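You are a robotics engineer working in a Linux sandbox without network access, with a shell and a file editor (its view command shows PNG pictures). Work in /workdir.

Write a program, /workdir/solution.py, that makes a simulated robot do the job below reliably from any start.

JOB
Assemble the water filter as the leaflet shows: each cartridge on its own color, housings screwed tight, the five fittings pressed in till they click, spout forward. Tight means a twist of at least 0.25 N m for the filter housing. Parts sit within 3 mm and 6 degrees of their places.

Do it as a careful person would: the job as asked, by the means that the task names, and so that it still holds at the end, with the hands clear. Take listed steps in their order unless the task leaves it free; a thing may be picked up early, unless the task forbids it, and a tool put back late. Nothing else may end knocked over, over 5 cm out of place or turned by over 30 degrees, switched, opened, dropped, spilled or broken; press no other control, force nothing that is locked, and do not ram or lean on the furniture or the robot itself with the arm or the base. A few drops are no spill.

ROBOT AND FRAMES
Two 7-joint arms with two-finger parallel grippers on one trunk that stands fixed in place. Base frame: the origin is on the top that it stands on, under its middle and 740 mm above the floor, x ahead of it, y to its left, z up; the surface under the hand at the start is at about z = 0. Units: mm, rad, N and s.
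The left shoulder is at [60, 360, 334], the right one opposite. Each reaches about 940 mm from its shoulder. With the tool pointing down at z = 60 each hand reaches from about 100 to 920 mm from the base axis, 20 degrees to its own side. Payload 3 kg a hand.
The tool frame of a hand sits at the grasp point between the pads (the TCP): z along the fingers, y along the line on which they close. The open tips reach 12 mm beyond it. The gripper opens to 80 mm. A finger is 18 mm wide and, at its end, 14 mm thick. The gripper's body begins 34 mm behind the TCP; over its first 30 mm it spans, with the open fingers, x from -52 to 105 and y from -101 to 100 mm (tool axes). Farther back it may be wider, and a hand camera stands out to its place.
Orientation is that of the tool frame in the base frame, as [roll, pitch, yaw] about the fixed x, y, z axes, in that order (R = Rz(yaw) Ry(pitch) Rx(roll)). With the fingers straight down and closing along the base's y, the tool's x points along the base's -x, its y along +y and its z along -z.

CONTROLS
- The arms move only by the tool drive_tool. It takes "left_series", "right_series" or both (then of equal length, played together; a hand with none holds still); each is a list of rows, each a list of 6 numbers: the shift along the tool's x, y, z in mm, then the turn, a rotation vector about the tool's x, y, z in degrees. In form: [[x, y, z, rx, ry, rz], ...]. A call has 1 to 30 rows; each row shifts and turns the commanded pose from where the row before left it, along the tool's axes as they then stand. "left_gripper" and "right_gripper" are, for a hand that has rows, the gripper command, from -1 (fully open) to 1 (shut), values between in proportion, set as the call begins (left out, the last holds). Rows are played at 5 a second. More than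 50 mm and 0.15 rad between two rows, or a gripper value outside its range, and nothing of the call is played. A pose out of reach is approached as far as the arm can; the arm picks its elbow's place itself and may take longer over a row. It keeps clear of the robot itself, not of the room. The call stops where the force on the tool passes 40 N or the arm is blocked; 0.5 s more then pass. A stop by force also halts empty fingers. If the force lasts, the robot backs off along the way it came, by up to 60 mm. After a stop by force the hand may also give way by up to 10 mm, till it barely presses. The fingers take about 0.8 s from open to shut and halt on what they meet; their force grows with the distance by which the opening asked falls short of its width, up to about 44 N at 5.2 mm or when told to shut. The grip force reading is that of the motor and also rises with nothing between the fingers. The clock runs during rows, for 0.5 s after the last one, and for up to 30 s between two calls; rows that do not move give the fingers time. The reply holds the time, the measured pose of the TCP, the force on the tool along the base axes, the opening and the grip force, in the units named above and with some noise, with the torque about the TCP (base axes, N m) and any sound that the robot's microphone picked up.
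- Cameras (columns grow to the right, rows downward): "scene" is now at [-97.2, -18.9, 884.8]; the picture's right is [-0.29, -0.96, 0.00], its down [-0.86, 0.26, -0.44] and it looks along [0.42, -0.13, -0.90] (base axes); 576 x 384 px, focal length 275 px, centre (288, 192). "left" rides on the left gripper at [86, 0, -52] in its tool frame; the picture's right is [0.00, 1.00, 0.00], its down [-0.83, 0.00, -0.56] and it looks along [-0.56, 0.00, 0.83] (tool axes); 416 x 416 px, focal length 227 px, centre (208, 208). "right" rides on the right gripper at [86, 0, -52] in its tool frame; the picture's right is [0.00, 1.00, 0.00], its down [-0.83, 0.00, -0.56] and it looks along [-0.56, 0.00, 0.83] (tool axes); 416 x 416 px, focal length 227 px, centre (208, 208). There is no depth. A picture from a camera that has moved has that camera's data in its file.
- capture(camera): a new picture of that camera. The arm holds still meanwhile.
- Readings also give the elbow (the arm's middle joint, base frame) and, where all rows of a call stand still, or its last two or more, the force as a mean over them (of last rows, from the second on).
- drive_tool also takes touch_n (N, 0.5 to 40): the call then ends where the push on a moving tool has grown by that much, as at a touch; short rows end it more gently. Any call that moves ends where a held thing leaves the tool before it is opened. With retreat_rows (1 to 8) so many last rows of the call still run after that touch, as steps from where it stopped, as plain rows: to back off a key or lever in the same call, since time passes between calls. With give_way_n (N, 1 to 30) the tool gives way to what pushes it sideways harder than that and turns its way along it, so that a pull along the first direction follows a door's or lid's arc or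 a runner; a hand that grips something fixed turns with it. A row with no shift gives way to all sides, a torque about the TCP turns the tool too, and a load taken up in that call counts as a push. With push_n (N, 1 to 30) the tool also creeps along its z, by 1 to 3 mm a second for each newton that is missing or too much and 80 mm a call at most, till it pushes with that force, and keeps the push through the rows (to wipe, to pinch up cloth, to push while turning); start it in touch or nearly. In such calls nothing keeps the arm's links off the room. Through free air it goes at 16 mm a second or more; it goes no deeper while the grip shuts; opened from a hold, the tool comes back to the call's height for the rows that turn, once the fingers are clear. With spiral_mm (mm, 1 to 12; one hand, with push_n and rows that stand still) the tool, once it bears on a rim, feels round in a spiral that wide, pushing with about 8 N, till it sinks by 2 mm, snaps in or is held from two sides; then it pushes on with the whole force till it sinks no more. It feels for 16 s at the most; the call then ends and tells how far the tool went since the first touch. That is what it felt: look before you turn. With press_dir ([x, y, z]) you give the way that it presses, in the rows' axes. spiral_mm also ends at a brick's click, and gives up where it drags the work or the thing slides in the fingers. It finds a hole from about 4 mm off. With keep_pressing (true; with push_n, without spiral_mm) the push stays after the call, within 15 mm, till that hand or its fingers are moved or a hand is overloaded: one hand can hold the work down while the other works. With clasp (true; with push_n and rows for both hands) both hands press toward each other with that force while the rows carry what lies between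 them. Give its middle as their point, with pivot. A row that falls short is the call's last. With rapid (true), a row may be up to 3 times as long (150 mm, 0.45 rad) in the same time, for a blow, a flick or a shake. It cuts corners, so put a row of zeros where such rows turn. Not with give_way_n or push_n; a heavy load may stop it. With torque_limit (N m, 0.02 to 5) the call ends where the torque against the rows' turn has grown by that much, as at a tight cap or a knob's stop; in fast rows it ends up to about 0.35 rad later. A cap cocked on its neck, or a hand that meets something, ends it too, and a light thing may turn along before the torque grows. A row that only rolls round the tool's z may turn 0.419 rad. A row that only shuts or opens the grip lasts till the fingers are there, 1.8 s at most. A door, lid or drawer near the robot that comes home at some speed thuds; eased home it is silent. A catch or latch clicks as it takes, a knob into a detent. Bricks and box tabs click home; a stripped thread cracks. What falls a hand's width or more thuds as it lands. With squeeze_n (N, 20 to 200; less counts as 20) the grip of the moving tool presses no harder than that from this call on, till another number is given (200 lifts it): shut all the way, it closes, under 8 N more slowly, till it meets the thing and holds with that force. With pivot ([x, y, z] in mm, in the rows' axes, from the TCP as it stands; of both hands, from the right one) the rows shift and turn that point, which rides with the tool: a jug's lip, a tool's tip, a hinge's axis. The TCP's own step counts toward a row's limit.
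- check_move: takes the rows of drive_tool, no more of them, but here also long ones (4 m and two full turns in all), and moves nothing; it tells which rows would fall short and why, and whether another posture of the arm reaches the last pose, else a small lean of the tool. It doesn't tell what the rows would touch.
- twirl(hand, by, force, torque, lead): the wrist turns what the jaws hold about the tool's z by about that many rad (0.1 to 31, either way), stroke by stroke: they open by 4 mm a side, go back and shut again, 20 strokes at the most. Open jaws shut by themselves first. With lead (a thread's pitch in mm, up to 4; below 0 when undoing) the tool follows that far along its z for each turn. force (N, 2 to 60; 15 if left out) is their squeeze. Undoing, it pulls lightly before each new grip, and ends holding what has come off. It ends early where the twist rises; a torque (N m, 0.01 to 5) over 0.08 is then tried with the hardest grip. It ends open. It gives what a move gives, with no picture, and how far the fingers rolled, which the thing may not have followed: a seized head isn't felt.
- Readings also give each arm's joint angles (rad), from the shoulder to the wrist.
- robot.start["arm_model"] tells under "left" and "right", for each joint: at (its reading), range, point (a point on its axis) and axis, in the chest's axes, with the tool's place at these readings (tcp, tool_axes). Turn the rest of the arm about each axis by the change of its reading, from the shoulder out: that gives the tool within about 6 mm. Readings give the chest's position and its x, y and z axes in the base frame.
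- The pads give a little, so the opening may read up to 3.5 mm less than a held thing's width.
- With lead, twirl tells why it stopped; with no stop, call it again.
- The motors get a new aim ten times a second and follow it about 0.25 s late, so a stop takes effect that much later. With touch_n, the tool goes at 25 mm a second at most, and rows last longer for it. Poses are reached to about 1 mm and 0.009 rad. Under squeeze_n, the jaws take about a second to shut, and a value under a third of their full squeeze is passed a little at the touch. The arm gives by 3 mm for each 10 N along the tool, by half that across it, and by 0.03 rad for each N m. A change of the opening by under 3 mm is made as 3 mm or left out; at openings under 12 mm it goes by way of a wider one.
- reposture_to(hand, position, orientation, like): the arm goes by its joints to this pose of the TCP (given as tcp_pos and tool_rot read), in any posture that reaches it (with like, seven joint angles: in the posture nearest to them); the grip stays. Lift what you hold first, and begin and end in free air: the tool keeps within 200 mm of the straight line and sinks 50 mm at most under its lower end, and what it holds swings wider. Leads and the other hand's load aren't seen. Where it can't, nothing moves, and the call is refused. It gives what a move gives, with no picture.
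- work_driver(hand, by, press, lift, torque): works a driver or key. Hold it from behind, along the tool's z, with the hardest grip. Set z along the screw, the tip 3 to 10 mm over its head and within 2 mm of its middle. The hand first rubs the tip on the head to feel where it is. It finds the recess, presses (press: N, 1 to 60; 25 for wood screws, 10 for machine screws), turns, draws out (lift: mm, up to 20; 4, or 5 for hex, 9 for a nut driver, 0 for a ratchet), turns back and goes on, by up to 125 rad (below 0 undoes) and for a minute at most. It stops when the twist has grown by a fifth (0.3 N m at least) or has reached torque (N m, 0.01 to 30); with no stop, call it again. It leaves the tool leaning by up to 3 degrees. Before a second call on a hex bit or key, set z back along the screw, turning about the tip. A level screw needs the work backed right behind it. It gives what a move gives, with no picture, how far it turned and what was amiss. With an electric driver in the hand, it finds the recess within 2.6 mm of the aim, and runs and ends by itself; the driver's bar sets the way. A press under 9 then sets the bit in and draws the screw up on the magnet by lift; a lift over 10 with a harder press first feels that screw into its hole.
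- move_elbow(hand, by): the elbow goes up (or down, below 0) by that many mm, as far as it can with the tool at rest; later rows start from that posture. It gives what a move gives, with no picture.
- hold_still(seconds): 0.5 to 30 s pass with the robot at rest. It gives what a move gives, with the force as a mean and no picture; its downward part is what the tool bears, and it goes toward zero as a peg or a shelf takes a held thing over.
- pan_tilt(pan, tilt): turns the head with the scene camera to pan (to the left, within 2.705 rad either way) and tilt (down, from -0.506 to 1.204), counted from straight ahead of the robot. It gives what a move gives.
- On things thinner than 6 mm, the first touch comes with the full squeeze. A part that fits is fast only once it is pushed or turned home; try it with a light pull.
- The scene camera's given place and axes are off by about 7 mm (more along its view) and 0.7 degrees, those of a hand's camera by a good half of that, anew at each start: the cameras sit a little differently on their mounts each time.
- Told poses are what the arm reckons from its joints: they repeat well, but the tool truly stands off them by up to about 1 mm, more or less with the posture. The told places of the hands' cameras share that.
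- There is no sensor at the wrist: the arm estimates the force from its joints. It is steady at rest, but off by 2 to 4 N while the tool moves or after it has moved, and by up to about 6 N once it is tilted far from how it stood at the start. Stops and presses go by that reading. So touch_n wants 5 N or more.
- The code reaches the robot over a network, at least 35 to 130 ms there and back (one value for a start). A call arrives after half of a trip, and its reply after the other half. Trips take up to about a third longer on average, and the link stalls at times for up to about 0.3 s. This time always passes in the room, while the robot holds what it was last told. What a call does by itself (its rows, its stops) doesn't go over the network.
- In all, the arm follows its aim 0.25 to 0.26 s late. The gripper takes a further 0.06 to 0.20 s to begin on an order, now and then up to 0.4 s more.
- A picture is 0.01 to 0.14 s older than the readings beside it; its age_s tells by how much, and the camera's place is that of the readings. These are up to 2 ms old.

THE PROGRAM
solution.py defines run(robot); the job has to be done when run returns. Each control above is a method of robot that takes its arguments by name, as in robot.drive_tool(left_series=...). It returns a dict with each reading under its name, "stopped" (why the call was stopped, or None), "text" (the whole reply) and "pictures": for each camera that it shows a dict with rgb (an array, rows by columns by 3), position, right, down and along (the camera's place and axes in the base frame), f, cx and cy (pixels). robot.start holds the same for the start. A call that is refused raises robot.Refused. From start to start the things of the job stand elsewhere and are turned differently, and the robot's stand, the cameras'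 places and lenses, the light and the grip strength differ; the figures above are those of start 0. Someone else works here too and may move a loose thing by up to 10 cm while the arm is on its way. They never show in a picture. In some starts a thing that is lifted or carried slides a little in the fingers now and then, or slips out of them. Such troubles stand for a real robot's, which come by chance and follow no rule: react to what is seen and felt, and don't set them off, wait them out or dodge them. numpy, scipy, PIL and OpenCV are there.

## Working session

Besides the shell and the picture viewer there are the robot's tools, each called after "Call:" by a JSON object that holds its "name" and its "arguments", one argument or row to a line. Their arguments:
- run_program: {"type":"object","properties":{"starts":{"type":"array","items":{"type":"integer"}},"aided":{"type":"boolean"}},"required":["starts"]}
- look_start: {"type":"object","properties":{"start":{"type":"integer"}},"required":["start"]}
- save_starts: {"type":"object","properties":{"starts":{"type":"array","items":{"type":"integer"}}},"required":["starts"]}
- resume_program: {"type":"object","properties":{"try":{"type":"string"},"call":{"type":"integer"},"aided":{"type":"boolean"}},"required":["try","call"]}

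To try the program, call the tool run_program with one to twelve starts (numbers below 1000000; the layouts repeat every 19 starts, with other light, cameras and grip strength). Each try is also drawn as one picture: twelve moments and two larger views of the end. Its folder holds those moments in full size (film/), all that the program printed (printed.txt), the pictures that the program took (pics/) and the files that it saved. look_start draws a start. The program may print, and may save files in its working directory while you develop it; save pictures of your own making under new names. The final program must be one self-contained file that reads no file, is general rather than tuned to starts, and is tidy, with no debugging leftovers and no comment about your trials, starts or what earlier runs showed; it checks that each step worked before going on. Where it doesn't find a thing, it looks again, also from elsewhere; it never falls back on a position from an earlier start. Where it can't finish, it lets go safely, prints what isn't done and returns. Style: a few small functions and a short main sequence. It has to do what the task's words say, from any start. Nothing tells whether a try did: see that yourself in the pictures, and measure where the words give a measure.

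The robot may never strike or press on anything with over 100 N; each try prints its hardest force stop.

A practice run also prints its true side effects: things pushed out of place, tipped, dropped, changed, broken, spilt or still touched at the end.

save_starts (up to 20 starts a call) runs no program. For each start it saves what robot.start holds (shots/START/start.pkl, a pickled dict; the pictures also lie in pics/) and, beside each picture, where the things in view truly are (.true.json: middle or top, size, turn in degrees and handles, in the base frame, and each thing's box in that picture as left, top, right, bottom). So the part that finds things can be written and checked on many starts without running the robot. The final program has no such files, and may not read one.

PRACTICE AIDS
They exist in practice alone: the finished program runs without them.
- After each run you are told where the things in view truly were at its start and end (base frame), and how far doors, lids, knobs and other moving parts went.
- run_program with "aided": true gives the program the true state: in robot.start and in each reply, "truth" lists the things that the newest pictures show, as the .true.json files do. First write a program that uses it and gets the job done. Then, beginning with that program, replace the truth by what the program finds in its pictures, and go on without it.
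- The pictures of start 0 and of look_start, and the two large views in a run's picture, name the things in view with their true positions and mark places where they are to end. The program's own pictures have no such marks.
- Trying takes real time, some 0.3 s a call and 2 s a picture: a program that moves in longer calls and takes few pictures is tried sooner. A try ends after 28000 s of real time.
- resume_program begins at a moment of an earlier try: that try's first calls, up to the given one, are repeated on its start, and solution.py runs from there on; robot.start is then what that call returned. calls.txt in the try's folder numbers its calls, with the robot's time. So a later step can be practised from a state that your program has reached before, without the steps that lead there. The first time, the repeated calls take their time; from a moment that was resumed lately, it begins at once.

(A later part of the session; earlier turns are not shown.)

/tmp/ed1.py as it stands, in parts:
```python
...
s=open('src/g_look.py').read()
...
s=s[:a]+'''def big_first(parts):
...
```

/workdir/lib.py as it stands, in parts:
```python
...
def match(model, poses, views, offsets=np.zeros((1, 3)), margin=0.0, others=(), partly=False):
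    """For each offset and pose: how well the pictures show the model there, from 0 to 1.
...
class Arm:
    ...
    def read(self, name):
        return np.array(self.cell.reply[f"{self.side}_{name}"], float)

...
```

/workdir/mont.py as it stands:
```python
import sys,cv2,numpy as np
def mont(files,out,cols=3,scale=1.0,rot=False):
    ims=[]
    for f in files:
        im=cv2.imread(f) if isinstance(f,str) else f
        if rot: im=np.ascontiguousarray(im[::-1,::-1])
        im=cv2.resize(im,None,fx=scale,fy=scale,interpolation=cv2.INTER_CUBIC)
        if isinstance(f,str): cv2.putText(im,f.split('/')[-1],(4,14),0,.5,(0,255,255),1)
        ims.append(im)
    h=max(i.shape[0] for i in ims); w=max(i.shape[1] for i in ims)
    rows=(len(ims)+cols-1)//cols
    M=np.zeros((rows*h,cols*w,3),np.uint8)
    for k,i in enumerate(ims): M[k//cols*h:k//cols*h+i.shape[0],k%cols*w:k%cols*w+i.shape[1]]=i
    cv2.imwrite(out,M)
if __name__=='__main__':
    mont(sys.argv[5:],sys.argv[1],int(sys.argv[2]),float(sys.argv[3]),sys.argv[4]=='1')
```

```bash
cd /workdir && cut -c1-220 runs/031_start74/out.txt | sed -n 136,262p | grep -v 'survey [^i]'
```

```text
  #517 t1040 drive l [ 335.2 -235.1  152.6] F [0. 1. 1.] op 35.4 stopped in row 8: touch
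  #517 lowered 2.1 [-0.5 -0.1]
  #518 t1043 drive10 l [ 335.1 -235.1  152.6] F [ 2. -0.  0.] op 35.4 the left went: [-0.1, 0.1, 0.0] stopped in row 8: sank/held
  #519 t1103 twirl l [ 335.3 -234.6  146.7] F [2. 1. 0.] op 54.6 fingers rolled: 12.828 strokes: 7 stopped: the twist at the wrist rose to the torque asked for
 #526 refit filter base 0.36>0.58 by [1.9 0.8 0. ] 0.4deg; at [ 305. -149.   32.] lean 0 hd 0 err [-0.3  1.  -0.5] tilt 0 yaw 0
 #526 see filter housing 0.67 at [ 335. -234.   96.] lean 0 err [0.1 0.5 0. ] tilt 0 
 #544 see inlet elbow 0.61 at [ 166. -596.    9.] lean 90 hd -6 err [-2.3  1.2  0. ] tilt 90 yaw 266 
#544 t1146 MOVE inlet elbow: right tilt 90 w40/10 cost 2.0,0.4,0.0 rise 44,44 -> None [420. 159.  19.] lean 90
 #548 refit inlet elbow 0.64>0.70 by [-0.1 -0.5  0. ] 0.0deg; at [ 166. -596.    9.] lean 90 hd -6 err [-2.3  0.7  0. ] tilt 90 yaw 266
  #557 t1180 repos r [ 492.6 -670.7  169.4] F [ 3.  4. -1.] op 0.0 heard: thud stopped: the held thing left the tool
  #557 SETBACK it slipped out of the fingers
  #558 t1181 drive r [ 492.6 -670.6  169.4] F [ 3.  3. -1.] op 49.7 heard: thud, thud
inlet elbow: it slipped out of the fingers
 #575 survey inlet elbow 0.00 [ 492. -681.   20.] lean 0 
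 #587 see inlet elbow 0.00 at [ 492. -681.   20.] lean 0 hd 0 
 #592 see inlet elbow 0.05 at [ 235. -466.   34.] lean 0 hd -102 err [-200.6 1090.7  765.3] tilt 90 yaw 150 (170, 170)
 #608 survey inlet elbow 0.28 [260. -33.  46.] lean 0 
 #619 refit filter base 0.29>0.48 by [ 2.2 -0.9  0. ] 0.0deg; at [ 305. -150.   32.] lean 0 hd 0 err [-0.2  0.  -0.5] tilt 0 yaw 0
 #619 see inlet elbow 0.19 at [254. -30.  48.] lean 90 hd 68 err [-182.2 1526.8  779.2] tilt 90 yaw 150 
  #619 SETBACK it was not found
 #632 see pressure gauge 0.61 at [ 171. -463.   14.] lean 55 err [-1.7  0.   0.9] tilt 55 
#632 t1305 MOVE pressure gauge: right tilt -75 w38/10 cost 0.7,2.9,0.5 rise 44,44 -> None [404. 151.  14.] lean 55
 #641 refit pressure gauge 0.49>0.47 by [1.  0.1 0. ] 0.0deg; at [ 172. -463.   14.] lean 55 err [-0.7  0.2  0.9] tilt 55
  #660 t1408 drive r [379.3 151.2  30.9] F [0. 1. 1.] op 36.7 stopped in row 9: touch
  #660 lowered 6.2 [-0.4  0.3]
 #670 see pressure gauge 0.39 at [389. 152.  24.] lean 55 err [-3.3  0.2  0.9] tilt 55 
#670 t1421 MOVE pressure gauge: right tilt 45 w38/10 cost 0.4,0.1,0.4 rise 44,80 -> filter base [258. -97.  41.] lean 0
 #673 refit pressure gauge 0.29>0.41 by [-0.9  0.6  0. ] 0.0deg; at [388. 153.  24.] lean 55 err [-4.2  0.8  0.9] tilt 55
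 #684 refit filter base 0.64>0.80 by [-1.2  0.5  0. ] 0.2deg; at [ 301. -149.   32.] lean 0 hd 0 err [-3.7  1.4 -0.5] tilt 0 yaw 0
  #687 t1452 drive r [260.1 -98.5  85.2] F [2. 3. 1.] op 36.9 stopped in row 4: touch
  #687 lowered 17.4 [ 1.1 -0.8]
  #688 t1455 drive20 r [260.7 -99.   74.7] F [ 2.  2. -0.] op 36.7 the right went: [0.6, -0.7, -10.4] heard: snap stopped in row 8: sank/held
 #711 refit filter base 0.36>0.39 by [1.  0.3 0. ] 0.8deg; at [ 304. -149.   32.] lean 0 hd 1 err [-1.4  1.2 -0.5] tilt 0 yaw 0
 #711 see pressure gauge 0.52 at [258. -96.  59.] lean 0 err [-1.8  1.7 -0.2] tilt 0 
 #720 see flush stopper 0.62 at [ 297. -401.   20.] lean 82 err [ 1.5  0.6 -0.5] tilt 82 
#720 t1510 MOVE flush stopper: right tilt -84 w34/6 cost 9.4,3.5,0.0 rise 44,44 -> None [379. 139.  17.] lean 82
 #731 refit flush stopper 0.41>0.82 by [-3.5  0.7  0. ] 0.0deg; at [ 293. -401.   20.] lean 82 err [-1.9  1.3 -0.5] tilt 82
  #748 t1567 drive r [386.3 155.4  28.4] F [0. 1. 2.] op 31.5 stopped in row 8: touch
  #748 lowered 5.9 [0.  0.2]
 #758 see flush stopper 0.67 at [390. 151.  20.] lean 82 err [-3.4  0.  -0.5] tilt 82 
#758 t1583 MOVE flush stopper: right tilt 60 w22/10 cost 0.5,0.6,3.7 rise 44,44 -> filter base [ 259. -153.   41.] lean 0
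 #763 refit flush stopper 0.64>0.82 by [0.9 1.  0. ] 0.0deg; at [391. 152.  20.] lean 82 err [-2.4  1.1 -0.5] tilt 82
 #782 refit filter base 0.30>0.45 by [-1.4  0.2  0. ] 0.3deg; at [ 301. -149.   32.] lean 0 hd 0 err [-3.9  1.1 -0.5] tilt 0 yaw 0
  #785 t1641 drive r [ 251.5 -153.    70.3] F [-0.  0.  4.] op 20.8 stopped in row 14: touch
  #785 lowered 4.9 [0.4 0.6]
  #786 t1643 drive22 r [ 251.6 -153.9   68.2] F [-1. -0. 24.] op 20.8 heard: snap
 #805 refit filter base 0.23>0.44 by [ 2.4 -0.3  0. ] 0.0deg; at [ 305. -149.   32.] lean 0 hd 0 err [-0.1  0.6 -0.5] tilt 0 yaw 0
 #805 see flush stopper 0.82 at [ 261. -153.   58.] lean 0 err [0.3 0.6 1. ] tilt 0 
 #818 see tap knob 0.37 at [ 370. -658.   16.] lean 180 err [-2.4  2.4 -0.4] tilt 180 
#818 t1702 MOVE tap knob: right tilt -135 w29/10 cost 0.8,0.0,1.0 rise 44,44 -> None [405. 151.  32.] lean 104
 #822 refit tap knob 0.46>0.60 by [ 1.  -0.8  0. ] 0.0deg; at [ 371. -658.   16.] lean 180 err [-1.4  1.7 -0.4] tilt 180
  #839 t1735 drive r [390.5 150.7  30. ] F [1. 0. 2.] op 28.6 stopped in row 8: touch
  #839 lowered 5.9 [-0.2 -0.2]
 #849 see tap knob 0.50 at [392. 149.  25.] lean 90 err [-3.1  0.2 -0.4] tilt 90 
#849 t1748 MOVE tap knob: right tilt -45 w29/10 cost 0.4,0.0,0.0 rise 44,44 -> None [390. 135.  25.] lean 90
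 #854 refit tap knob 0.53>0.55 by [-0.3 -0.2  0. ] 0.0deg; at [392. 149.  25.] lean 90 err [-3.4  0.  -0.4] tilt 90
  #867 t1778 drive r [389.7 162.4  27. ] F [2. 1. 3.] op 28.9 stopped in row 7: touch
  #867 lowered 7.0 [-0.3  0.2]
 #878 see tap knob 0.54 at [385. 149.  25.] lean 90 err [-2.9  1.  -0.5] tilt 90 
#878 t1795 MOVE tap knob: right tilt 60 w29/10 cost 0.5,1.2,9.2 rise 44,44 -> filter base [ 259. -205.   41.] lean 0
 #884 refit tap knob 0.51>0.56 by [ 0.6 -1.   0. ] 0.0deg; at [386. 148.  25.] lean 90 err [-2.3 -0.  -0.5] tilt 90
  #891 t1828 repos r [421.9 154.3 126.7] F [2. 4. 2.] op 0.0 heard: thud stopped: the held thing left the tool
  #891 SETBACK it slipped out of the fingers
tap knob: it slipped out of the fingers
 #909 survey inlet elbow 0.00 [ 492. -681.   20.] lean 0 
 #921 see inlet elbow 0.00 at [ 492. -681.   20.] lean 0 hd 0 
 #926 see inlet elbow 0.04 at [ 315. -386.   34.] lean 0 hd -112 err [-121.  1171.4  765.3] tilt 90 yaw 150 (170, 170)
 #942 survey inlet elbow 0.28 [253. -49.  51.] lean 0 
 #953 refit filter base 0.25>0.45 by [ 2.3 -0.6  0. ] 0.1deg; at [ 305. -150.   32.] lean 0 hd 0 err [-0.2 -0.  -0.5] tilt 0 yaw 0
 #953 see inlet elbow 0.17 at [248. -42.  57.] lean 83 hd -144 err [-187.9 1514.7  788.2] tilt 90 yaw 150 
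  #953 SETBACK it was not found
 #962 see tap knob 0.01 at [421. 145.  26.] lean 0 err [  52.  -113.5    0.6] tilt 90 
 #967 see tap knob 0.57 at [370. 259.  25.] lean 90 err [ 0.6  1.3 -0.4] tilt 90 (170, 170)
 #981 see tap knob 0.47 at [368. 259.  25.] lean 90 err [-1.2  1.3 -0.5] tilt 90 
 #990 see inlet elbow 0.00  
 #995 see inlet elbow 0.06 at [ 245. -456.   34.] lean 0 hd 21 (170, 170)
 #1011 survey inlet elbow 0.19 [ 355. -952.    9.] lean 90 
  #1011 SETBACK it was not found
inlet elbow: it was not found
 #1026 survey inlet elbow 0.00 [ 492. -681.   20.] lean 0 
 #1035 see inlet elbow 0.00 at [ 492. -681.   20.] lean 0 hd 0 
 #1040 see inlet elbow 0.03 at [ 315. -385.   35.] lean 0 hd -109 err [-121.3 1172.4  765.6] tilt 90 yaw 150 (170, 170)
 #1056 survey inlet elbow 0.25 [251. -44.  47.] lean 0 
 #1067 refit filter base 0.22>0.46 by [ 2.3 -0.7  0. ] 0.1deg; at [ 305. -150.   32.] lean 0 hd 0 err [-0.3  0.  -0.5] tilt 0 yaw 0
 #1067 see inlet elbow 0.18 at [248. -42.  57.] lean 83 hd -162 err [-188.1 1514.9  788.3] tilt 90 yaw 150 
  #1067 SETBACK it was not found
 #1081 see tap knob 0.48 at [368. 259.  25.] lean 90 err [-1.3  1.1 -0.4] tilt 90 
#1081 t2160 MOVE tap knob: right tilt -45 w29/10 cost 0.4,0.0,0.5 rise 44,44 -> None [379. 140.  25.] lean 90
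 #1086 refit tap knob 0.39>0.63 by [-0.9 -1.   0. ] 0.0deg; at [367. 258.  25.] lean 90 err [-2.2  0.1 -0.4] tilt 90
  #1101 t2194 drive r [397.3 158.1  26.4] F [1. 0. 4.] op 28.9 stopped in row 9: touch
  #1101 lowered 7.2 [-0.1 -0. ]
 #1113 see tap knob 0.51 at [387. 152.  25.] lean 90 err [-3.3  0.8 -0.4] tilt 90 
#1113 t2212 MOVE tap knob: right tilt 60 w29/10 cost 0.5,1.0,9.5 rise 44,44 -> filter base [ 259. -205.   41.] lean 0
 #1118 refit tap knob 0.55>0.58 by [-0.1 -0.8  0. ] 0.0deg; at [387. 151.  25.] lean 90 err [-3.4  0.  -0.4] tilt 90
 #1138 refit filter base 0.26>0.54 by [-1.6  0.5  0. ] 0.2deg; at [ 301. -149.   32.] lean 0 hd 0 err [-4.2  1.2 -0.5] tilt 0 yaw 0
  #1141 t2268 drive r [ 258.2 -205.6   68.1] F [ 2.  0. -0.] op 28.9 stopped in row 14: touch
  #1141 lowered 4.2 [ 0.6 -0.3]
  #1142 t2270 drive22 r [ 258.6 -205.7   66.6] F [ 2.  2. 21.] op 28.6 heard: snap
 #1163 refit filter base 0.19>0.43 by [2.8 0.4 0. ] 0.0deg; at [ 305. -149.   32.] lean 0 hd 0 err [ 1.2  1.2 -0.5] tilt 0 yaw 0
 #1163 see tap knob 0.69 at [ 261. -205.   57.] lean 0 err [0.5 1.  0.3] tilt 0 
 #1177 see inlet elbow 0.00 at [ 492. -681.   20.] lean 0 hd 0 
 #1182 see inlet elbow 0.04 at [ 315. -385.   34.] lean 0 hd -113 err [-121.  1172.   765.4] tilt 90 yaw 150 (170, 170)
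 #1198 survey inlet elbow 0.23 [ 351. -922.    9.] lean 90 
 #1210 see inlet elbow 0.02 at [ 348. -923.    9.] lean 90 hd -137 
  #1210 SETBACK it was not found
inlet elbow: it was not found
 #1228 survey inlet elbow 0.00 [ 492. -681.   20.] lean 0 
 #1240 see inlet elbow 0.00 at [ 492. -681.   20.] lean 0 hd 0 
 #1245 see inlet elbow 0.04 at [ 314. -384.   35.] lean 0 hd -108 err [-121.5 1173.   765.7] tilt 90 yaw 150 (170, 170)
 #1261 survey inlet elbow 0.24 [252. -48.  54.] lean 0 
 #1274 refit filter base 0.26>0.39 by [ 2.4 -1.1  0. ] 0.0deg; at [ 305. -150.   32.] lean 0 hd 0 err [ 0.8  0.1 -0.5] tilt 0 yaw 0
```

```bash
cd /workdir && cut -c1-220 runs/031_start72/out.txt | sed -n '128,150p;186,301p' | grep -v 'survey [^t]'
```

```text
  #503 t1021 drive l [550.6 308.7  78.8] F [-1.  0.  1.] op 56.2 stopped in row 8: touch
  #503 lowered 7.3 [-0.2  0. ]
 #509 see filter housing 0.45 at [549. 310.  53.] lean 0 err [-0.4  0.8 -0.5] tilt 0 
#509 t1028 MOVE filter housing: left tilt 0 w35/10 cost 0.0,0.0,0.0 rise 44,104 -> filter base [ 334. -188.   50.] lean 0
 #512 refit filter housing 0.53>0.50 by [0.6 0.6 0. ] 0.0deg; at [549. 310.  53.] lean 0 err [ 0.2  1.3 -0.5] tilt 0
 #524 refit filter base 0.57>0.62 by [-0.2  0.9  0. ] 0.0deg; at [ 304. -101.   32.] lean 0 hd -0 err [-0.7  0.3 -0.5] tilt 0 yaw 0
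  #527 t1060 drive l [ 334.  -186.5  153.1] F [-1.  1. -0.] op 34.8 stopped in row 8: touch
  #527 lowered 2.6 [-0.3  0.2]
  #528 t1077 drive10 l [ 333.5 -187.   152.9] F [5. 1. 5.] op 34.8 the left went: [-0.6, -0.5, -0.1]
  #529 t1129 twirl l [ 334.2 -187.2  147.1] F [-1. -0.  2.] op 53.5 fingers rolled: 12.758 strokes: 6 stopped: the twist at the wrist rose to the torque asked for
 #536 refit filter base 0.35>0.45 by [-1.4  1.9  0. ] 0.7deg; at [ 303. -100.   32.] lean 0 hd 1 err [-1.8  1.3 -0.5] tilt 0 yaw 0
 #536 see filter housing 0.76 at [ 334. -187.   95.] lean 0 err [ 0.2  1.  -0.6] tilt 0 
 #553 see inlet elbow 0.63 at [ 289. -567.   13.] lean 89 hd 49 err [ 1.6 -1.   1.5] tilt 90 yaw -40 
#553 t1171 MOVE inlet elbow: right tilt -109 w38/6 cost 7.8,1.7,0.9 rise 44,44 -> None [400. 182.  19.] lean 89
 #559 refit inlet elbow 0.51>0.57 by [0.2 0.1 0. ] 0.0deg; at [ 289. -567.   13.] lean 89 hd 49 err [ 1.8 -0.9  1.5] tilt 90 yaw -40
  #567 t1198 repos r [ 449.9 -431.8  171.8] F [ 2.  2. -0.] op 5.0 heard: thud stopped: the held thing left the tool
  #567 SETBACK it slipped out of the fingers
inlet elbow: it slipped out of the fingers
 #596 see inlet elbow 0.00 at [ 458. -433.   30.] lean 0 hd 0 err [-97.5 -14.6  20.9] tilt 90 yaw -60 
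 #784 see flush stopper 0.82 at [ 260. -104.   57.] lean 0 err [-0.6  0.7  0. ] tilt 0 
 #795 see tap knob 0.55 at [ 303. -275.   26.] lean 0 err [ 0.2  0.7 -0.4] tilt 0 
 #804 see filter spout 0.55 at [ 302. -311.   77.] lean 3 hd -53 err [ 3.1 -2.8  2.8] tilt 3 yaw -56 
  slow plan 15
#804 t1667 MOVE filter spout: right tilt 60 w9/10 cost 1.1,0.0,0.0 rise 68,68 -> peg board [ 320. -489.   14.] lean 0
 #812 refit filter spout 0.34>0.41 by [-0.6 -1.3  0. ] 0.0deg; at [ 301. -312.   77.] lean 3 hd -53 err [ 2.4 -4.1  2.8] tilt 3 yaw -56
 #820 refit peg board 0.01>0.02 by [ 2.6 -1.8  0. ] 0.5deg; at [ 358. -407.   13.] lean 0 hd -1 err [ -0.2 118.1 -46.2] tilt 15 yaw 24
  #820 SETBACK the peg board is not where it was
  #826 t1700 drive r [ 317.3 -330.    97.2] F [ 1.  3. -4.] op 8.2 stopped in row 6: touch
  #826 lowered 8.9 [-0.2  0.2]
tap knob: the peg board is not where it was
 #844 survey tap knob 0.30 [ 304. -268.   26.] lean 180 
 #855 see filter spout 0.55 at [ 287. -299.   75.] lean 2 hd -43 err [ 2.5 -1.3  2. ] tilt 6 yaw -42 
 #867 see inlet elbow 0.53 at [ 556. -419.    9.] lean 90 hd 31 err [ 0.3 -0.9  0.5] tilt 90 yaw -60 
#867 t1772 MOVE inlet elbow: right tilt 90 w40/10 cost 2.0,0.0,0.0 rise 44,44 -> None [368. 188.  19.] lean 90
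 #871 refit inlet elbow 0.55>0.64 by [ 0.3 -0.7  0. ] 0.0deg; at [ 557. -420.    9.] lean 90 hd 31 err [ 0.6 -1.6  0.5] tilt 90 yaw -60
  #888 t1820 drive r [368.1 208.   25.8] F [1. 1. 1.] op 40.0 stopped in row 7: touch
  #888 lowered 8.1 [-0.2 -0. ]
 #898 see inlet elbow 0.57 at [359. 207.  19.] lean 90 hd -180 err [ 0.9 -1.2 -0. ] tilt 90 yaw 89 
#898 t1833 MOVE inlet elbow: right tilt 60 w34/10 cost 0.5,1.2,0.6 rise 44,44 -> peg board [ 313. -477.   14.] lean 0
 #904 refit inlet elbow 0.61>0.64 by [-0.2  0.3  0. ] 0.0deg; at [359. 207.  19.] lean 90 hd -180 err [ 0.6 -0.9 -0. ] tilt 90 yaw 89
 #918 refit peg board 0.30>0.42 by [1.4 1.2 0. ] 0.2deg; at [ 345. -390.   13.] lean 0 hd 3 err [ 1.3  0.8 -0.2] tilt 0 yaw 3
  #921 t1873 drive r [ 325.2 -472.9   55.6] F [-1.  1. -1.] op 33.1 stopped in row 7: touch
  #921 lowered 14.0 [-0.3 -0.4]
  #922 t1878 drive8 r [ 324.5 -473.4   44.1] F [-0.  2. -0.] op 33.1 the right went: [-0.9, -0.8, -11.4] stopped in row 8: sank/held
 #937 see inlet elbow 0.58 at [ 322. -482.   34.] lean 0 hd -28 err [ 1.8 -0.5 -0.8] tilt 0 yaw 241 
#937 t1903 MOVE inlet elbow: right tilt 32 w34/10 cost 0.3,2.0,0.0 rise 44,44 -> filter base [261.   6.  41.] lean 0
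 #940 refit inlet elbow 0.62>0.63 by [0.1 0.1 0. ] 0.0deg; at [ 322. -481.   34.] lean 0 hd -28 err [ 1.9 -0.4 -0.8] tilt 0 yaw 241
  #951 SETBACK it sits askew in the fingers
 #959 refit peg board 0.26>0.31 by [1.6 0.2 0. ] 0.0deg; at [ 346. -391.   13.] lean 0 hd 3 err [ 1.5 -0.1 -0.2] tilt 0 yaw 3
  #962 t1944 drive r [ 323.5 -481.2   56.8] F [-0.  2. -1.] op 33.8 stopped in row 6: touch
  #962 lowered 14.8 [0.1 0.4]
  #963 t1949 drive8 r [ 321.5 -481.1   44.9] F [-0.  3. -0.] op 33.8 the right went: [-2.0, 0.3, -11.9] stopped in row 8: sank/held
inlet elbow: it sits askew in the fingers
 #981 survey tap knob 0.32 [ 303. -269.   26.] lean 0 
 #993 see tap knob 0.25 at [ 306. -270.   25.] lean 90 err [-618.   -79.1    9.6] tilt 90 
 #1002 see filter spout 0.57 at [ 287. -300.   75.] lean 2 hd -46 err [ 2.7 -2.4  2.4] tilt 6 yaw -42 
#1002 t2022 MOVE filter spout: right tilt 75 w9/10 cost 1.3,0.0,0.0 rise 68,68 -> peg board [ 233. -481.   14.] lean 0
 #1011 refit filter spout 0.43>0.46 by [ 1.1 -1.1  0. ] 0.0deg; at [ 288. -302.   75.] lean 2 hd -46 err [ 3.8 -3.6  2.4] tilt 6 yaw -42
 #1019 refit peg board 0.20>0.33 by [1.2 0.1 0. ] 0.2deg; at [ 345. -392.   13.] lean 0 hd 3 err [ 1.  -1.5 -0.2] tilt 0 yaw 3
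  #1022 t2059 drive r [ 235.8 -482.6  106.1] F [ 2.  5. -2.] op 8.2 stopped in row 7: touch
  #1022 lowered 14.7 [-0.  -0.4]
  #1023 t2067 drive8 r [ 233.2 -480.6   98.6] F [ 2.  4. -2.] op 8.2 the right went: [-2.9, 2.2, -7.3] stopped in row 8: sank/held
 #1044 see tap knob 0.22 at [ 302. -269.   25.] lean 90 err [-622.1  -77.7    9.5] tilt 90 
#1044 t2101 MOVE tap knob: left tilt 90 w31/10 cost 2.0,0.3,0.0 rise 80,44 -> None [446. 228.  25.] lean 90
 #1049 refit tap knob 0.18>0.23 by [-0.6 -2.   0. ] 0.0deg; at [ 301. -271.   25.] lean 90 err [-622.7  -79.7    9.5] tilt 90
  #1053 SETBACK the fingers did not close on it
tap knob: the fingers did not close on it
 #1073 survey tap knob 0.31 [ 303. -271.   26.] lean 0 
 #1090 see inlet elbow 0.55 at [ 320. -483.   34.] lean 0 hd -39 err [ 0.8 -0.8 -1.3] tilt 0 yaw 229 
#1090 t2186 MOVE inlet elbow: right tilt 45 w18/10 cost 2.4,0.0,0.0 rise 44,44 -> filter base [261.   7.  41.] lean 0
 #1094 refit inlet elbow 0.38>0.77 by [ 0.9 -0.8  0. ] 0.0deg; at [ 321. -484.   34.] lean 0 hd -39 err [ 1.7 -1.5 -1.3] tilt 0 yaw 229
 #1106 refit filter base 0.40>0.68 by [ 1.6 -0.   0. ] 0.1deg; at [ 306. -101.   32.] lean 0 hd -0 err [ 0.8 -0.4 -0.5] tilt 0 yaw 0
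  #1109 t2218 drive r [261.3  16.6  73.3] F [-2.  1. -1.] op 16.5 stopped in row 14: touch
  #1109 lowered 3.5 [0.4 1. ]
 #1124 refit filter base 0.34>0.40 by [ 1.1 -1.1  0. ] 0.0deg; at [ 305. -102.   32.] lean 0 hd -0 err [ 0.4 -1.4 -0.5] tilt 0 yaw 0
 #1124 see inlet elbow 0.68 at [262.  14.  62.] lean 0 hd 91 err [ 1.2 -1.  -1. ] tilt 0 yaw 0 
#1124 t2242 REFASTEN inlet elbow fast False
 #1131 refit inlet elbow 0.61>0.64 by [ 0.4 -0.4  0. ] 0.0deg; at [263.  14.  62.] lean 0 hd 91 err [ 1.6 -1.5 -1. ] tilt 0 yaw 0
  #1137 t2263 drive22 r [262.8  14.9  71.2] F [-1. -1. 21.] op 34.0 heard: snap
 #1149 refit filter base 0.39>0.52 by [ 0.5 -1.3  0. ] 0.1deg; at [ 305. -103.   32.] lean 0 hd -0 err [ 0.8 -1.7 -0.5] tilt 0 yaw 0
 #1149 see inlet elbow 0.77 at [262.  14.  61.] lean 0 hd 90 err [ 0.7 -1.1 -1. ] tilt 0 yaw -1 
 #1163 see tap knob 0.20 at [ 321. -256.   25.] lean 90 err [-603.4  -65.     9.6] tilt 90 
#1163 t2311 MOVE tap knob: left tilt 90 w31/10 cost 2.0,3.1,0.0 rise 80,44 -> None [441. 218.  25.] lean 90
 #1168 refit tap knob 0.09>0.18 by [ 2.9 -5.9  0. ] 0.0deg; at [ 323. -262.   25.] lean 90 err [-600.5  -71.     9.6] tilt 90
  #1171 t2329 drive l [ 323.7 -262.9   33.9] F [0. 3. 2.] op 40.6 stopped in row 4: touch
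  #1171 SETBACK the hand met something on its way down
tap knob: the hand met something on its way down
 #1191 survey tap knob 0.34 [ 304. -268.   26.] lean 0 
 #1207 see tap knob 0.22 at [ 308. -268.   25.] lean 90 err [-616.2  -76.8    9.6] tilt 90 
 #1220 see tap knob 0.20 at [ 310. -260.   25.] lean 90 err [-614.3  -69.3    9.5] tilt 90 
 #1225 see tap knob 0.36 at [ 304. -267.   26.] lean 180 err [-620.4  -76.3   10.6] tilt 90 (170, 170)
 #1239 see tap knob 0.21 at [ 293. -262.   25.] lean 90 err [-630.7  -70.7    9.6] tilt 90 
 #1255 survey tap knob 0.35 [337. 871.  15.] lean 90 
 #1267 see tap knob 0.18 at [339. 883.  15.] lean 90 err [-585.2 1074.4   -0.4] tilt 90 
  #1267 SETBACK it was not found
tap knob: it was not found
 #1285 survey tap knob 0.30 [ 303. -271.   26.] lean 0 
 #1303 see tap knob 0.22 at [ 303. -269.   25.] lean 90 err [-621.1  -77.5    9.6] tilt 90 
#1303 t2551 MOVE tap knob: right tilt 90 w31/10 cost 2.0,3.4,0.0 rise 44,44 -> None [401. 188.  25.] lean 90
 #1315 refit tap knob 0.09>0.14 by [0.7 1.9 0. ] 0.0deg; at [ 304. -267.   25.] lean 90 err [-620.4  -75.7    9.6] tilt 90
  #1315 SETBACK the tap knob is not where it was
tap knob: the tap knob is not where it was
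 #1335 survey tap knob 0.30 [ 303. -270.   26.] lean 180 
 #1349 see tap knob 0.22 at [ 308. -261.   25.] lean 90 err [-616.   -70.4    9.5] tilt 90 
#1349 t2633 MOVE tap knob: left tilt 90 w31/10 cost 2.0,3.6,0.0 rise 68,44 -> None [451. 237.  25.] lean 90
 #1354 refit tap knob 0.16>0.18 by [0.3 0.7 0. ] 0.0deg; at [ 308. -261.   25.] lean 90 err [-615.7  -69.6    9.5] tilt 90
  #1358 SETBACK the fingers did not close on it
tap knob: the fingers did not close on it
 #1378 survey tap knob 0.29 [ 299. -271.   26.] lean 0 
 #1393 see tap knob 0.21 at [ 309. -267.   26.] lean 180 err [-615.3  -76.2   10.6] tilt 90 
  #1393 SETBACK a step of the leaflet could not be finished
```

```bash
cd /workdir && cut -c1-220 runs/031_start71/out.txt | sed -n '128,165p' | grep -v 'survey [^t]'; ls runs/031_start71 | grep -v '^[vbrp][0-9]' ; ls runs/031_start71/film
```

```text
#515 t1154 MOVE inlet elbow: left tilt 20 w34/10 cost 0.2,0.0,0.0 rise 56,44 -> peg board [ 313. -169.   14.] lean 0
 #519 refit inlet elbow 0.61>0.60 by [-0.9  0.2  0. ] 0.0deg; at [ 316. -162.   34.] lean 0 hd 63 err [-0.4 -0.1 -1.2] tilt 0 yaw -27
 #528 refit peg board 0.31>0.32 by [-0.4 -0.   0. ] 0.0deg; at [ 351. -243.   13.] lean 0 hd 2 err [ 0.2 -1.3 -0.2] tilt 0 yaw 2
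  #531 t1182 drive l [ 313.3 -177.2   55.5] F [ 1. -1.  1.] op 34.0 stopped in row 7: touch
  #531 lowered 14.1 [ 0.1 -0.3]
  #532 t1185 drive8 l [ 313.3 -177.1   44.2] F [ 1. -0.  3.] op 34.0 the left went: [0.0, 0.4, -11.3] stopped in row 8: sank/held
 #547 see inlet elbow 0.50 at [ 313. -178.   34.] lean 0 hd -86 err [-0.2 -0.8 -1.3] tilt 0 yaw 182 
#547 t1211 MOVE inlet elbow: right tilt 32 w34/10 cost 0.3,0.1,0.0 rise 80,44 -> filter base [254. 158.  41.] lean 0
 #556 refit inlet elbow 0.13>0.60 by [4.2 3.4 0. ] 0.0deg; at [ 317. -174.   34.] lean 0 hd -86 err [ 4.   2.6 -1.3] tilt 0 yaw 182
  #563 t1247 repos r [507.  -38.7 259.1] F [ 0. -1. -1.] op 0.0 heard: thud stopped: the held thing left the tool
  #563 SETBACK it slipped out of the fingers
inlet elbow: it slipped out of the fingers
 #593 see inlet elbow 0.02 at [532. -33.  30.] lean 0 hd 15 err [376.2  59.3  20.9] tilt 90 yaw -30 
 #598 see inlet elbow 0.11 at [270. 158.  61.] lean 0 hd -27 err [113.7 250.   52. ] tilt 90 yaw -30 (170, 170)
 #632 see inlet elbow 0.54 at [155. -92.   9.] lean 90 hd 62 err [-0.9 -0.1  0. ] tilt 90 yaw -30 
 #632 survey tap knob 0.07 [ 599. -321.   16.] lean 180 
 #647 see tap knob 0.10 at [ 588. -301.   25.] lean 90 err [-45.9  27.    8.5] tilt 180 
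 #652 see tap knob 0.44 at [ 637. -327.   16.] lean 180 err [ 3.1  1.4 -0.4] tilt 180 (170, 170)
 #661 see tap knob 0.40 at [ 636. -326.   16.] lean 180 err [ 1.6  1.8 -0.4] tilt 180 
 #674 see filter spout 0.10 at [ 284. -291.   61.] lean 0 hd 57 err [-284.5  -59.7   32.6] tilt 103 yaw -7 
 #680 see filter spout 0.22 at [ 339. -302.   61.] lean 0 hd 146 err [-229.6  -70.8   32.6] tilt 103 yaw -7 (170, 170)
 #688 see filter spout 0.09 at [ 381. -276.   35.] lean 90 hd -133 err [-188.5  -45.3    7.2] tilt 103 yaw -7 
 #715 see filter spout 0.42 at [ 571. -229.   27.] lean 103 hd 168 err [ 2.2  1.5 -0.8] tilt 103 yaw -7 
 #727 see pressure gauge 0.46 at [ 165. -242.   17.] lean 0 err [-0.8 -0.6 -0.7] tilt 0 
#727 t1554 MOVE pressure gauge: left tilt 60 w38/10 cost 0.5,0.0,0.9 rise 44,56 -> filter base [262. 104.  41.] lean 0
 #731 refit pressure gauge 0.44>0.40 by [-0.6 -0.1  0. ] 0.0deg; at [ 165. -242.   17.] lean 0 err [-1.4 -0.7 -0.7] tilt 0
 #743 refit filter base 0.45>0.45 by [-0.  -0.2  0. ] 0.1deg; at [306.  52.  32.] lean 0 hd 0 err [ 0.3  0.8 -0.5] tilt 0 yaw 0
  #746 t1586 drive l [263.1 104.9  80. ] F [1. 0. 0.] op 37.4 stopped in row 8: touch
  #746 lowered 12.8 [0.1 0.5]
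  #747 t1589 drive20 l [263.4 105.1  70.3] F [2. 1. 1.] op 37.4 the left went: [0.1, 0.5, -9.8] heard: snap stopped in row 8: sank/held
calls.txt
film
film.png
moves.pkl
out.txt
pics
printed.txt
solution.py
00_0s.png
01_51s.png
02_126s.png
03_200s.png
04_311s.png
05_478s.png
06_718s.png
07_977s.png
08_1248s.png
09_1545s.png
10_1903s.png
11_2302s.png
```

View /workdir/runs/031_start71/film.png

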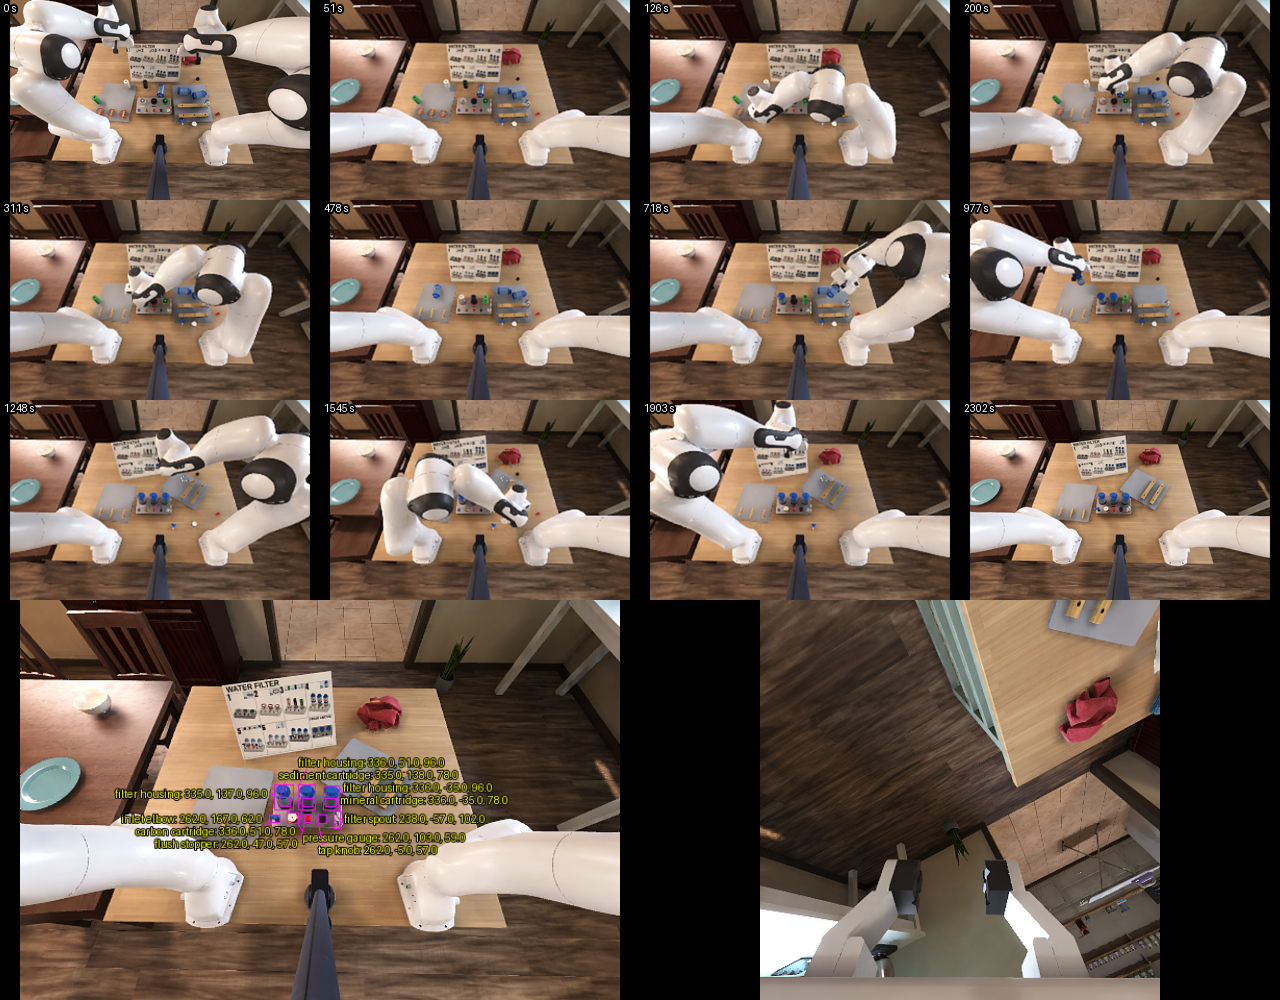

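```bash
cd /workdir && sed -n '553,566p' runs/031_start71/calls.txt | cut -c1-260; echo; sed -n '810,828p' runs/031_start72/calls.txt | cut -c1-200; python3 mont.py v/m.png 3 0.55 0 runs/031_start71/v0556.jpg runs/031_start72/v0812.jpg runs/031_start72/v0820.jpg; cat > sl.py <<'EOF'
import glob,re,collections
n=collections.Counter(); s=collections.Counter()
for f in sorted(glob.glob('runs/0[23]*_start*/out.txt')):
    last=None; L=open(f).read().split('\n')
    for i,l in enumerate(L):
        m=re.match(r'#(\d+) t(\d+) MOVE (.*?): (\w+) tilt (\S+) w(\d+)/(\d+) cost ([\d.]+)',l)
        if m: last=m; key=(m[3].split()[-1],m[6], 'LR' if float(m[8])>=2 else ''); n[key]+=1
        if 'SETBACK it slipped' in l and last: s[key]+=1; print(f[5:16],last[3],last[4],last[5],last[6],last[8],'|',re.sub(r'F \[.*?\]','',L[i-1])[2:75])
for k in sorted(n): print(k,n[k],s[k]) if n[k]>4 or s[k] else 0
EOF
python3 sl.py
```

```text
553 1228.1 s reposture_to
554 1229.7 s reposture_to
555 1231.9 s reposture_to
556 1232.0 s capture
557 1233.0 s drive_tool
558 1236.2 s drive_tool
559 1238.0 s drive_tool
560 1239.1 s drive_tool
561 1241.8 s drive_tool
562 1245.2 s reposture_to
563 1246.6 s reposture_to
564 1247.9 s drive_tool
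565 1249.3 s reposture_to
566 1250.8 s reposture_to

810 1679.8 s reposture_to
811 1681.4 s reposture_to
812 1681.5 s capture
813 1682.4 s drive_tool
814 1685.1 s drive_tool
815 1686.9 s drive_tool
816 1688.2 s drive_tool
817 1689.9 s drive_tool
818 1691.0 s reposture_to
819 1692.2 s reposture_to
820 1692.2 s capture
821 1693.5 s reposture_to
822 1694.5 s reposture_to
823 1694.6 s capture
824 1695.5 s drive_tool
825 1698.3 s drive_tool
826 1700.0 s drive_tool
827 1702.0 s drive_tool
828 1703.5 s drive_tool
023_start24 sediment cartridge left 30 37 0.3 | #242 t454 drive l [389.5 459.2 129.5]  op 16.9 stopped in row 4: the held
023_start35 filter spout right 45 61 2.4 | #977 t1948 repos r [ 459.6 -524.4  125.9]  op 2.0 stopped: the held thing
026_start38 tap knob right 60 29 0.5 | #810 t1656 repos r [ 477.2 -490.9  149.8]  op 0.0 heard: thud stopped: th
026_start44 mineral cartridge left 15 37 0.1 | #275 t493 drive l [447.6 489.2 116.2]  op 0.0 stopped in row 3: the held 
026_start44 mineral cartridge left 15 37 0.1 | #310 t557 drive l [447.1 490.7 117.3]  op 9.6 stopped in row 3: the held 
026_start44 inlet elbow left 90 40 2.0 | #724 t1545 repos l [553.5 462.2 182.6]  op 0.0 heard: thud stopped: the h
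026_start47 filter housing right 0 35 0.0 | #356 t646 drive r [109.8  25.9 167.2]  op 0.0 stopped in row 5: the held 
026_start47 filter housing right -75 35 1.7 | #459 t891 drive r [ 102.3 -101.2  102. ]  op 0.0 stopped in row 6: the he
026_start53 sediment cartridge right 0 37 0.0 | #292 t510 repos r [352.4 251.7 147.8]  op 0.0 stopped: the held thing lef
026_start53 filter spout right 75 9 1.3 | #1037 t2012 drive r [ 319.6 -327.   153.6]  op 0.0 stopped in row 5: the 
026_start54 sediment cartridge left 75 37 0.7 | #175 t322 drive l [299.  351.4  62.8]  op 15.8 stopped in row 3: the held
026_start54 filter housing right 0 35 0.0 | #378 t684 drive r [402.7 170.4 156.9]  op 0.0 stopped in row 3: the held 
026_start54 flush stopper right -75 22 0.7 | #873 t1754 repos r [400.1 130.7  81.9]  op 0.0 stopped: the held thing le
027_start61 filter housing left 0 35 0.0 | #528 t992 repos l [593.8 478.2 204.1]  op 0.0 stopped: the held thing lef
031_start69 inlet elbow right -62 32 11.7 | #546 t1128 drive r [174.4 -44.5  52.6]  op 0.0 stopped in row 3: the held
031_start70 flush stopper left -111 23 10.8 | #972 t2015 drive l [447.  397.5  42.1]  op 0.0 stopped in row 8: touch
031_start71 inlet elbow right 32 34 0.3 | #563 t1247 repos r [507.  -38.7 259.1]  op 0.0 heard: thud stopped: the h
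031_start72 inlet elbow right -109 38 7.8 | #567 t1198 repos r [ 449.9 -431.8  171.8]  op 5.0 heard: thud stopped: th
031_start74 mineral cartridge right 30 37 0.3 | #253 t466 repos r [433.9 123.8 132.2]  op 0.0 stopped: the held thing lef
031_start74 inlet elbow right 90 40 2.0 | #557 t1180 repos r [ 492.6 -670.7  169.4]  op 0.0 heard: thud stopped: th
031_start74 tap knob right 60 29 0.5 | #891 t1828 repos r [421.9 154.3 126.7]  op 0.0 heard: thud stopped: the h
031_start77 mineral cartridge left 30 37 0.3 | #333 t598 repos l [366.2 476.3 129.5]  op 0.0 stopped: the held thing lef
031_start79 filter housing right -45 56 0.4 | #317 t590 repos r [ 619.7 -298.5  106.6]  op 0.0 stopped: the held thing 
031_start79 filter housing right 0 35 0.0 | #531 t1075 drive r [337.3 236.4 167.8]  op 0.0 stopped in row 4: the held
031_start79 inlet elbow left 60 34 0.5 | #637 t1335 repos l [448.4 352.2 173.7]  op 0.0 heard: thud stopped: the h
031_start80 sediment cartridge right 15 37 0.1 | #176 t328 drive r [488.7 319.4 116.8]  op 0.0 stopped in row 3: the held 
031_start80 filter housing right 0 35 0.0 | #559 t1103 repos r [ 503.7 -208.4  230.8]  op 0.0 heard: thud stopped: th
('cartridge', '37', '') 151 8
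('elbow', '18', 'LR') 14 0
('elbow', '32', 'LR') 1 1
('elbow', '34', '') 108 2
('elbow', '38', 'LR') 1 1
('elbow', '40', 'LR') 33 2
('gauge', '38', '') 47 0
('housing', '35', '') 157 6
('housing', '56', '') 147 1
('knob', '29', '') 55 2
('ring', '5', '') 106 0
('ring', '5', 'LR') 56 0
('spout', '61', 'LR') 1 1
('spout', '9', '') 53 1
('stopper', '18', 'LR') 8 0
('stopper', '22', '') 55 1
('stopper', '23', 'LR') 1 1
('stopper', '32', 'LR') 10 0
('stopper', '34', 'LR') 9 0
('stopper', '35', 'LR') 6 0
```

View /workdir/v/m.png

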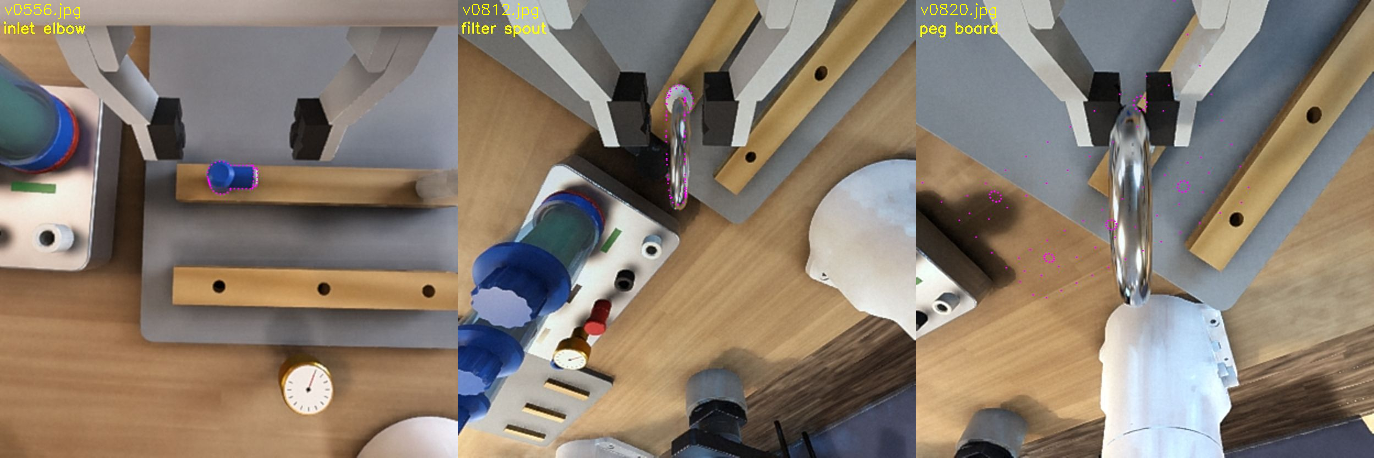

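```bash
cd /workdir && cat x_res.py; echo ------; cat x_e1.py; echo ------; cat ld.py; echo -----; cat pl.py; ls runs/031_start71/*055*.pkl runs/031_start71/*054*.pkl runs/031_start72/*08[01]*.pkl
```

```text
# ================================================================ resume helpers
def restore(path):
    """A cell with the things of a dump."""
    d=pickle.load(open(path,'rb')); cell=Cell(SPY[0]); steps=leaflet_steps(); parts=sum(steps,[])
    cell.unseen=[]; d['things']=[t for t in d['things'] if t[0]!='unseen things']; F={t.name:t for t in [cell.base,cell.peg_board,Thing('rib board',RIB_BOARD),Thing('leaflet',LEAFLET)]}; cell.all+=[F[t[0]] for t in d['things'] if t[0] in F]+parts
    me=None
    for t,(n,P,(done,fast),it) in zip(cell.all,d['things']):
        assert t.name==n,(t.name,n); t.pose=P; t.fast=bool(fast); t.done=bool(done)
        if it: me=t
    for a,c in zip(cell.arms,d['ce']): a.camera_error=c
    for a,c in zip(cell.arms,d.get('casts',())): a.casts=list(c)*5
    if d.get('result') is not None and '/b' in path: me.pose=squared(me.model,d['result'])
    if 'left_tcp_pos' not in cell.reply: cell.call('hold_still',seconds=0.5)
    return cell,steps,me
def shot(arm,tag):
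    v=arm.capture(); snap(v,[],tag)
------
def _run(robot):
    global guide_in
    cell,steps,part=restore('/workdir/runs/027_start67/p0840.pkl'); VERBOSE[0]=1
    global locate
    real=locate; n=[0]
    def first(cell,part):           # keep the misread heading for the first move, to see the loose path put it right
        n[0]+=1
        if n[0]>1: real(cell,part)
    locate=first
    do_step(cell,steps[-1])
    for arm in cell.arms: arm.travel(PARKED)
------
"load dumps of the harness"
from ds import *
import fake
NAMES={'seal ring':RING,'filter housing':HOUSING,'sediment cartridge':CARTRIDGES['white'],'carbon cartridge':CARTRIDGES['black'],'mineral cartridge':CARTRIDGES['green'],'inlet elbow':ELBOW,'pressure gauge':GAUGE,'flush stopper':STOPPER,'tap knob':KNOB,'filter spout':SPOUT,'filter base':BASE,'peg board':PEG_BOARD,'rib board':RIB_BOARD,'leaflet':LEAFLET,'pole':POLE,'pedestal':PEDESTAL}
def mkviews(d):
    arms={k:A(k) for k in('left','right')}; V=[]
    for a,c in zip(arms.values(),d['ce']): a.camera_error=c
    for a,c in zip(arms.values(),d.get('casts') or ([np.zeros(2)],[np.zeros(2)])): a.casts=list(c)
    for pic,side,tool,op in d['views']:
        a=arms[side]; a.pose=tool; a.op=op; v=View(pic,a); v.rgb=pic['rgb']; V.append(v)
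    return V
def load(f):
    d=pickle.load(open(f,'rb')); V=mkviews(d)
    others=[Thing(n,NAMES[n],P) for n,P,_,me in d['things'] if P is not None and not me and n in NAMES]
    return d,V,others
-----
"planner from a dump"
from tp import *
def restore(path,n=0):
    d=pickle.load(open(path,'rb')); cell=Cell(fake.Fake(lib,n)); steps=leaflet_steps(); parts=sum(steps,[]); cell.unseen=[]
    F={t.name:t for t in [cell.base,cell.peg_board,Thing('rib board',RIB_BOARD),Thing('leaflet',LEAFLET)]}; cell.all+=[F[t[0]] for t in d['things'] if t[0] in F]+parts; me=None
    for t,(n,P,(done,fast),it) in zip(cell.all,[t for t in d['things'] if t[0]!='unseen things']):
        assert t.name==n,(t.name,n); t.pose=P; t.fast=bool(fast); t.done=bool(done)
        if it: me=t
    for a,q in zip(cell.arms,d['qs']): cell.robot.q[a.side]=q
    cell.reply=cell.robot.rep()
    return cell,parts,me
def show(m):
    a,b,stop=m; G=a.grip.frame
    print(a.arm.side,'tilt %.0f w%.0f/%.0f cost %.1f,%.1f,%.1f'%(np.arccos(-G[2,2])/DEG*np.sign(G[2,0]+1e-6),a.grip.width,a.grip.play,a.grip.cost,a.cost,b.cost),stop.fixture and stop.fixture.name,stop.pose[:3,3].round(),'lean %.0f hd %.0f'%(lean(stop.pose)/DEG,heading(stop.pose)/DEG))
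runs/031_start71/b0547.pkl
runs/031_start71/p0547.pkl
runs/031_start71/r0054.pkl
runs/031_start71/r0556.pkl
runs/031_start72/b0804.pkl
runs/031_start72/r0812.pkl
```

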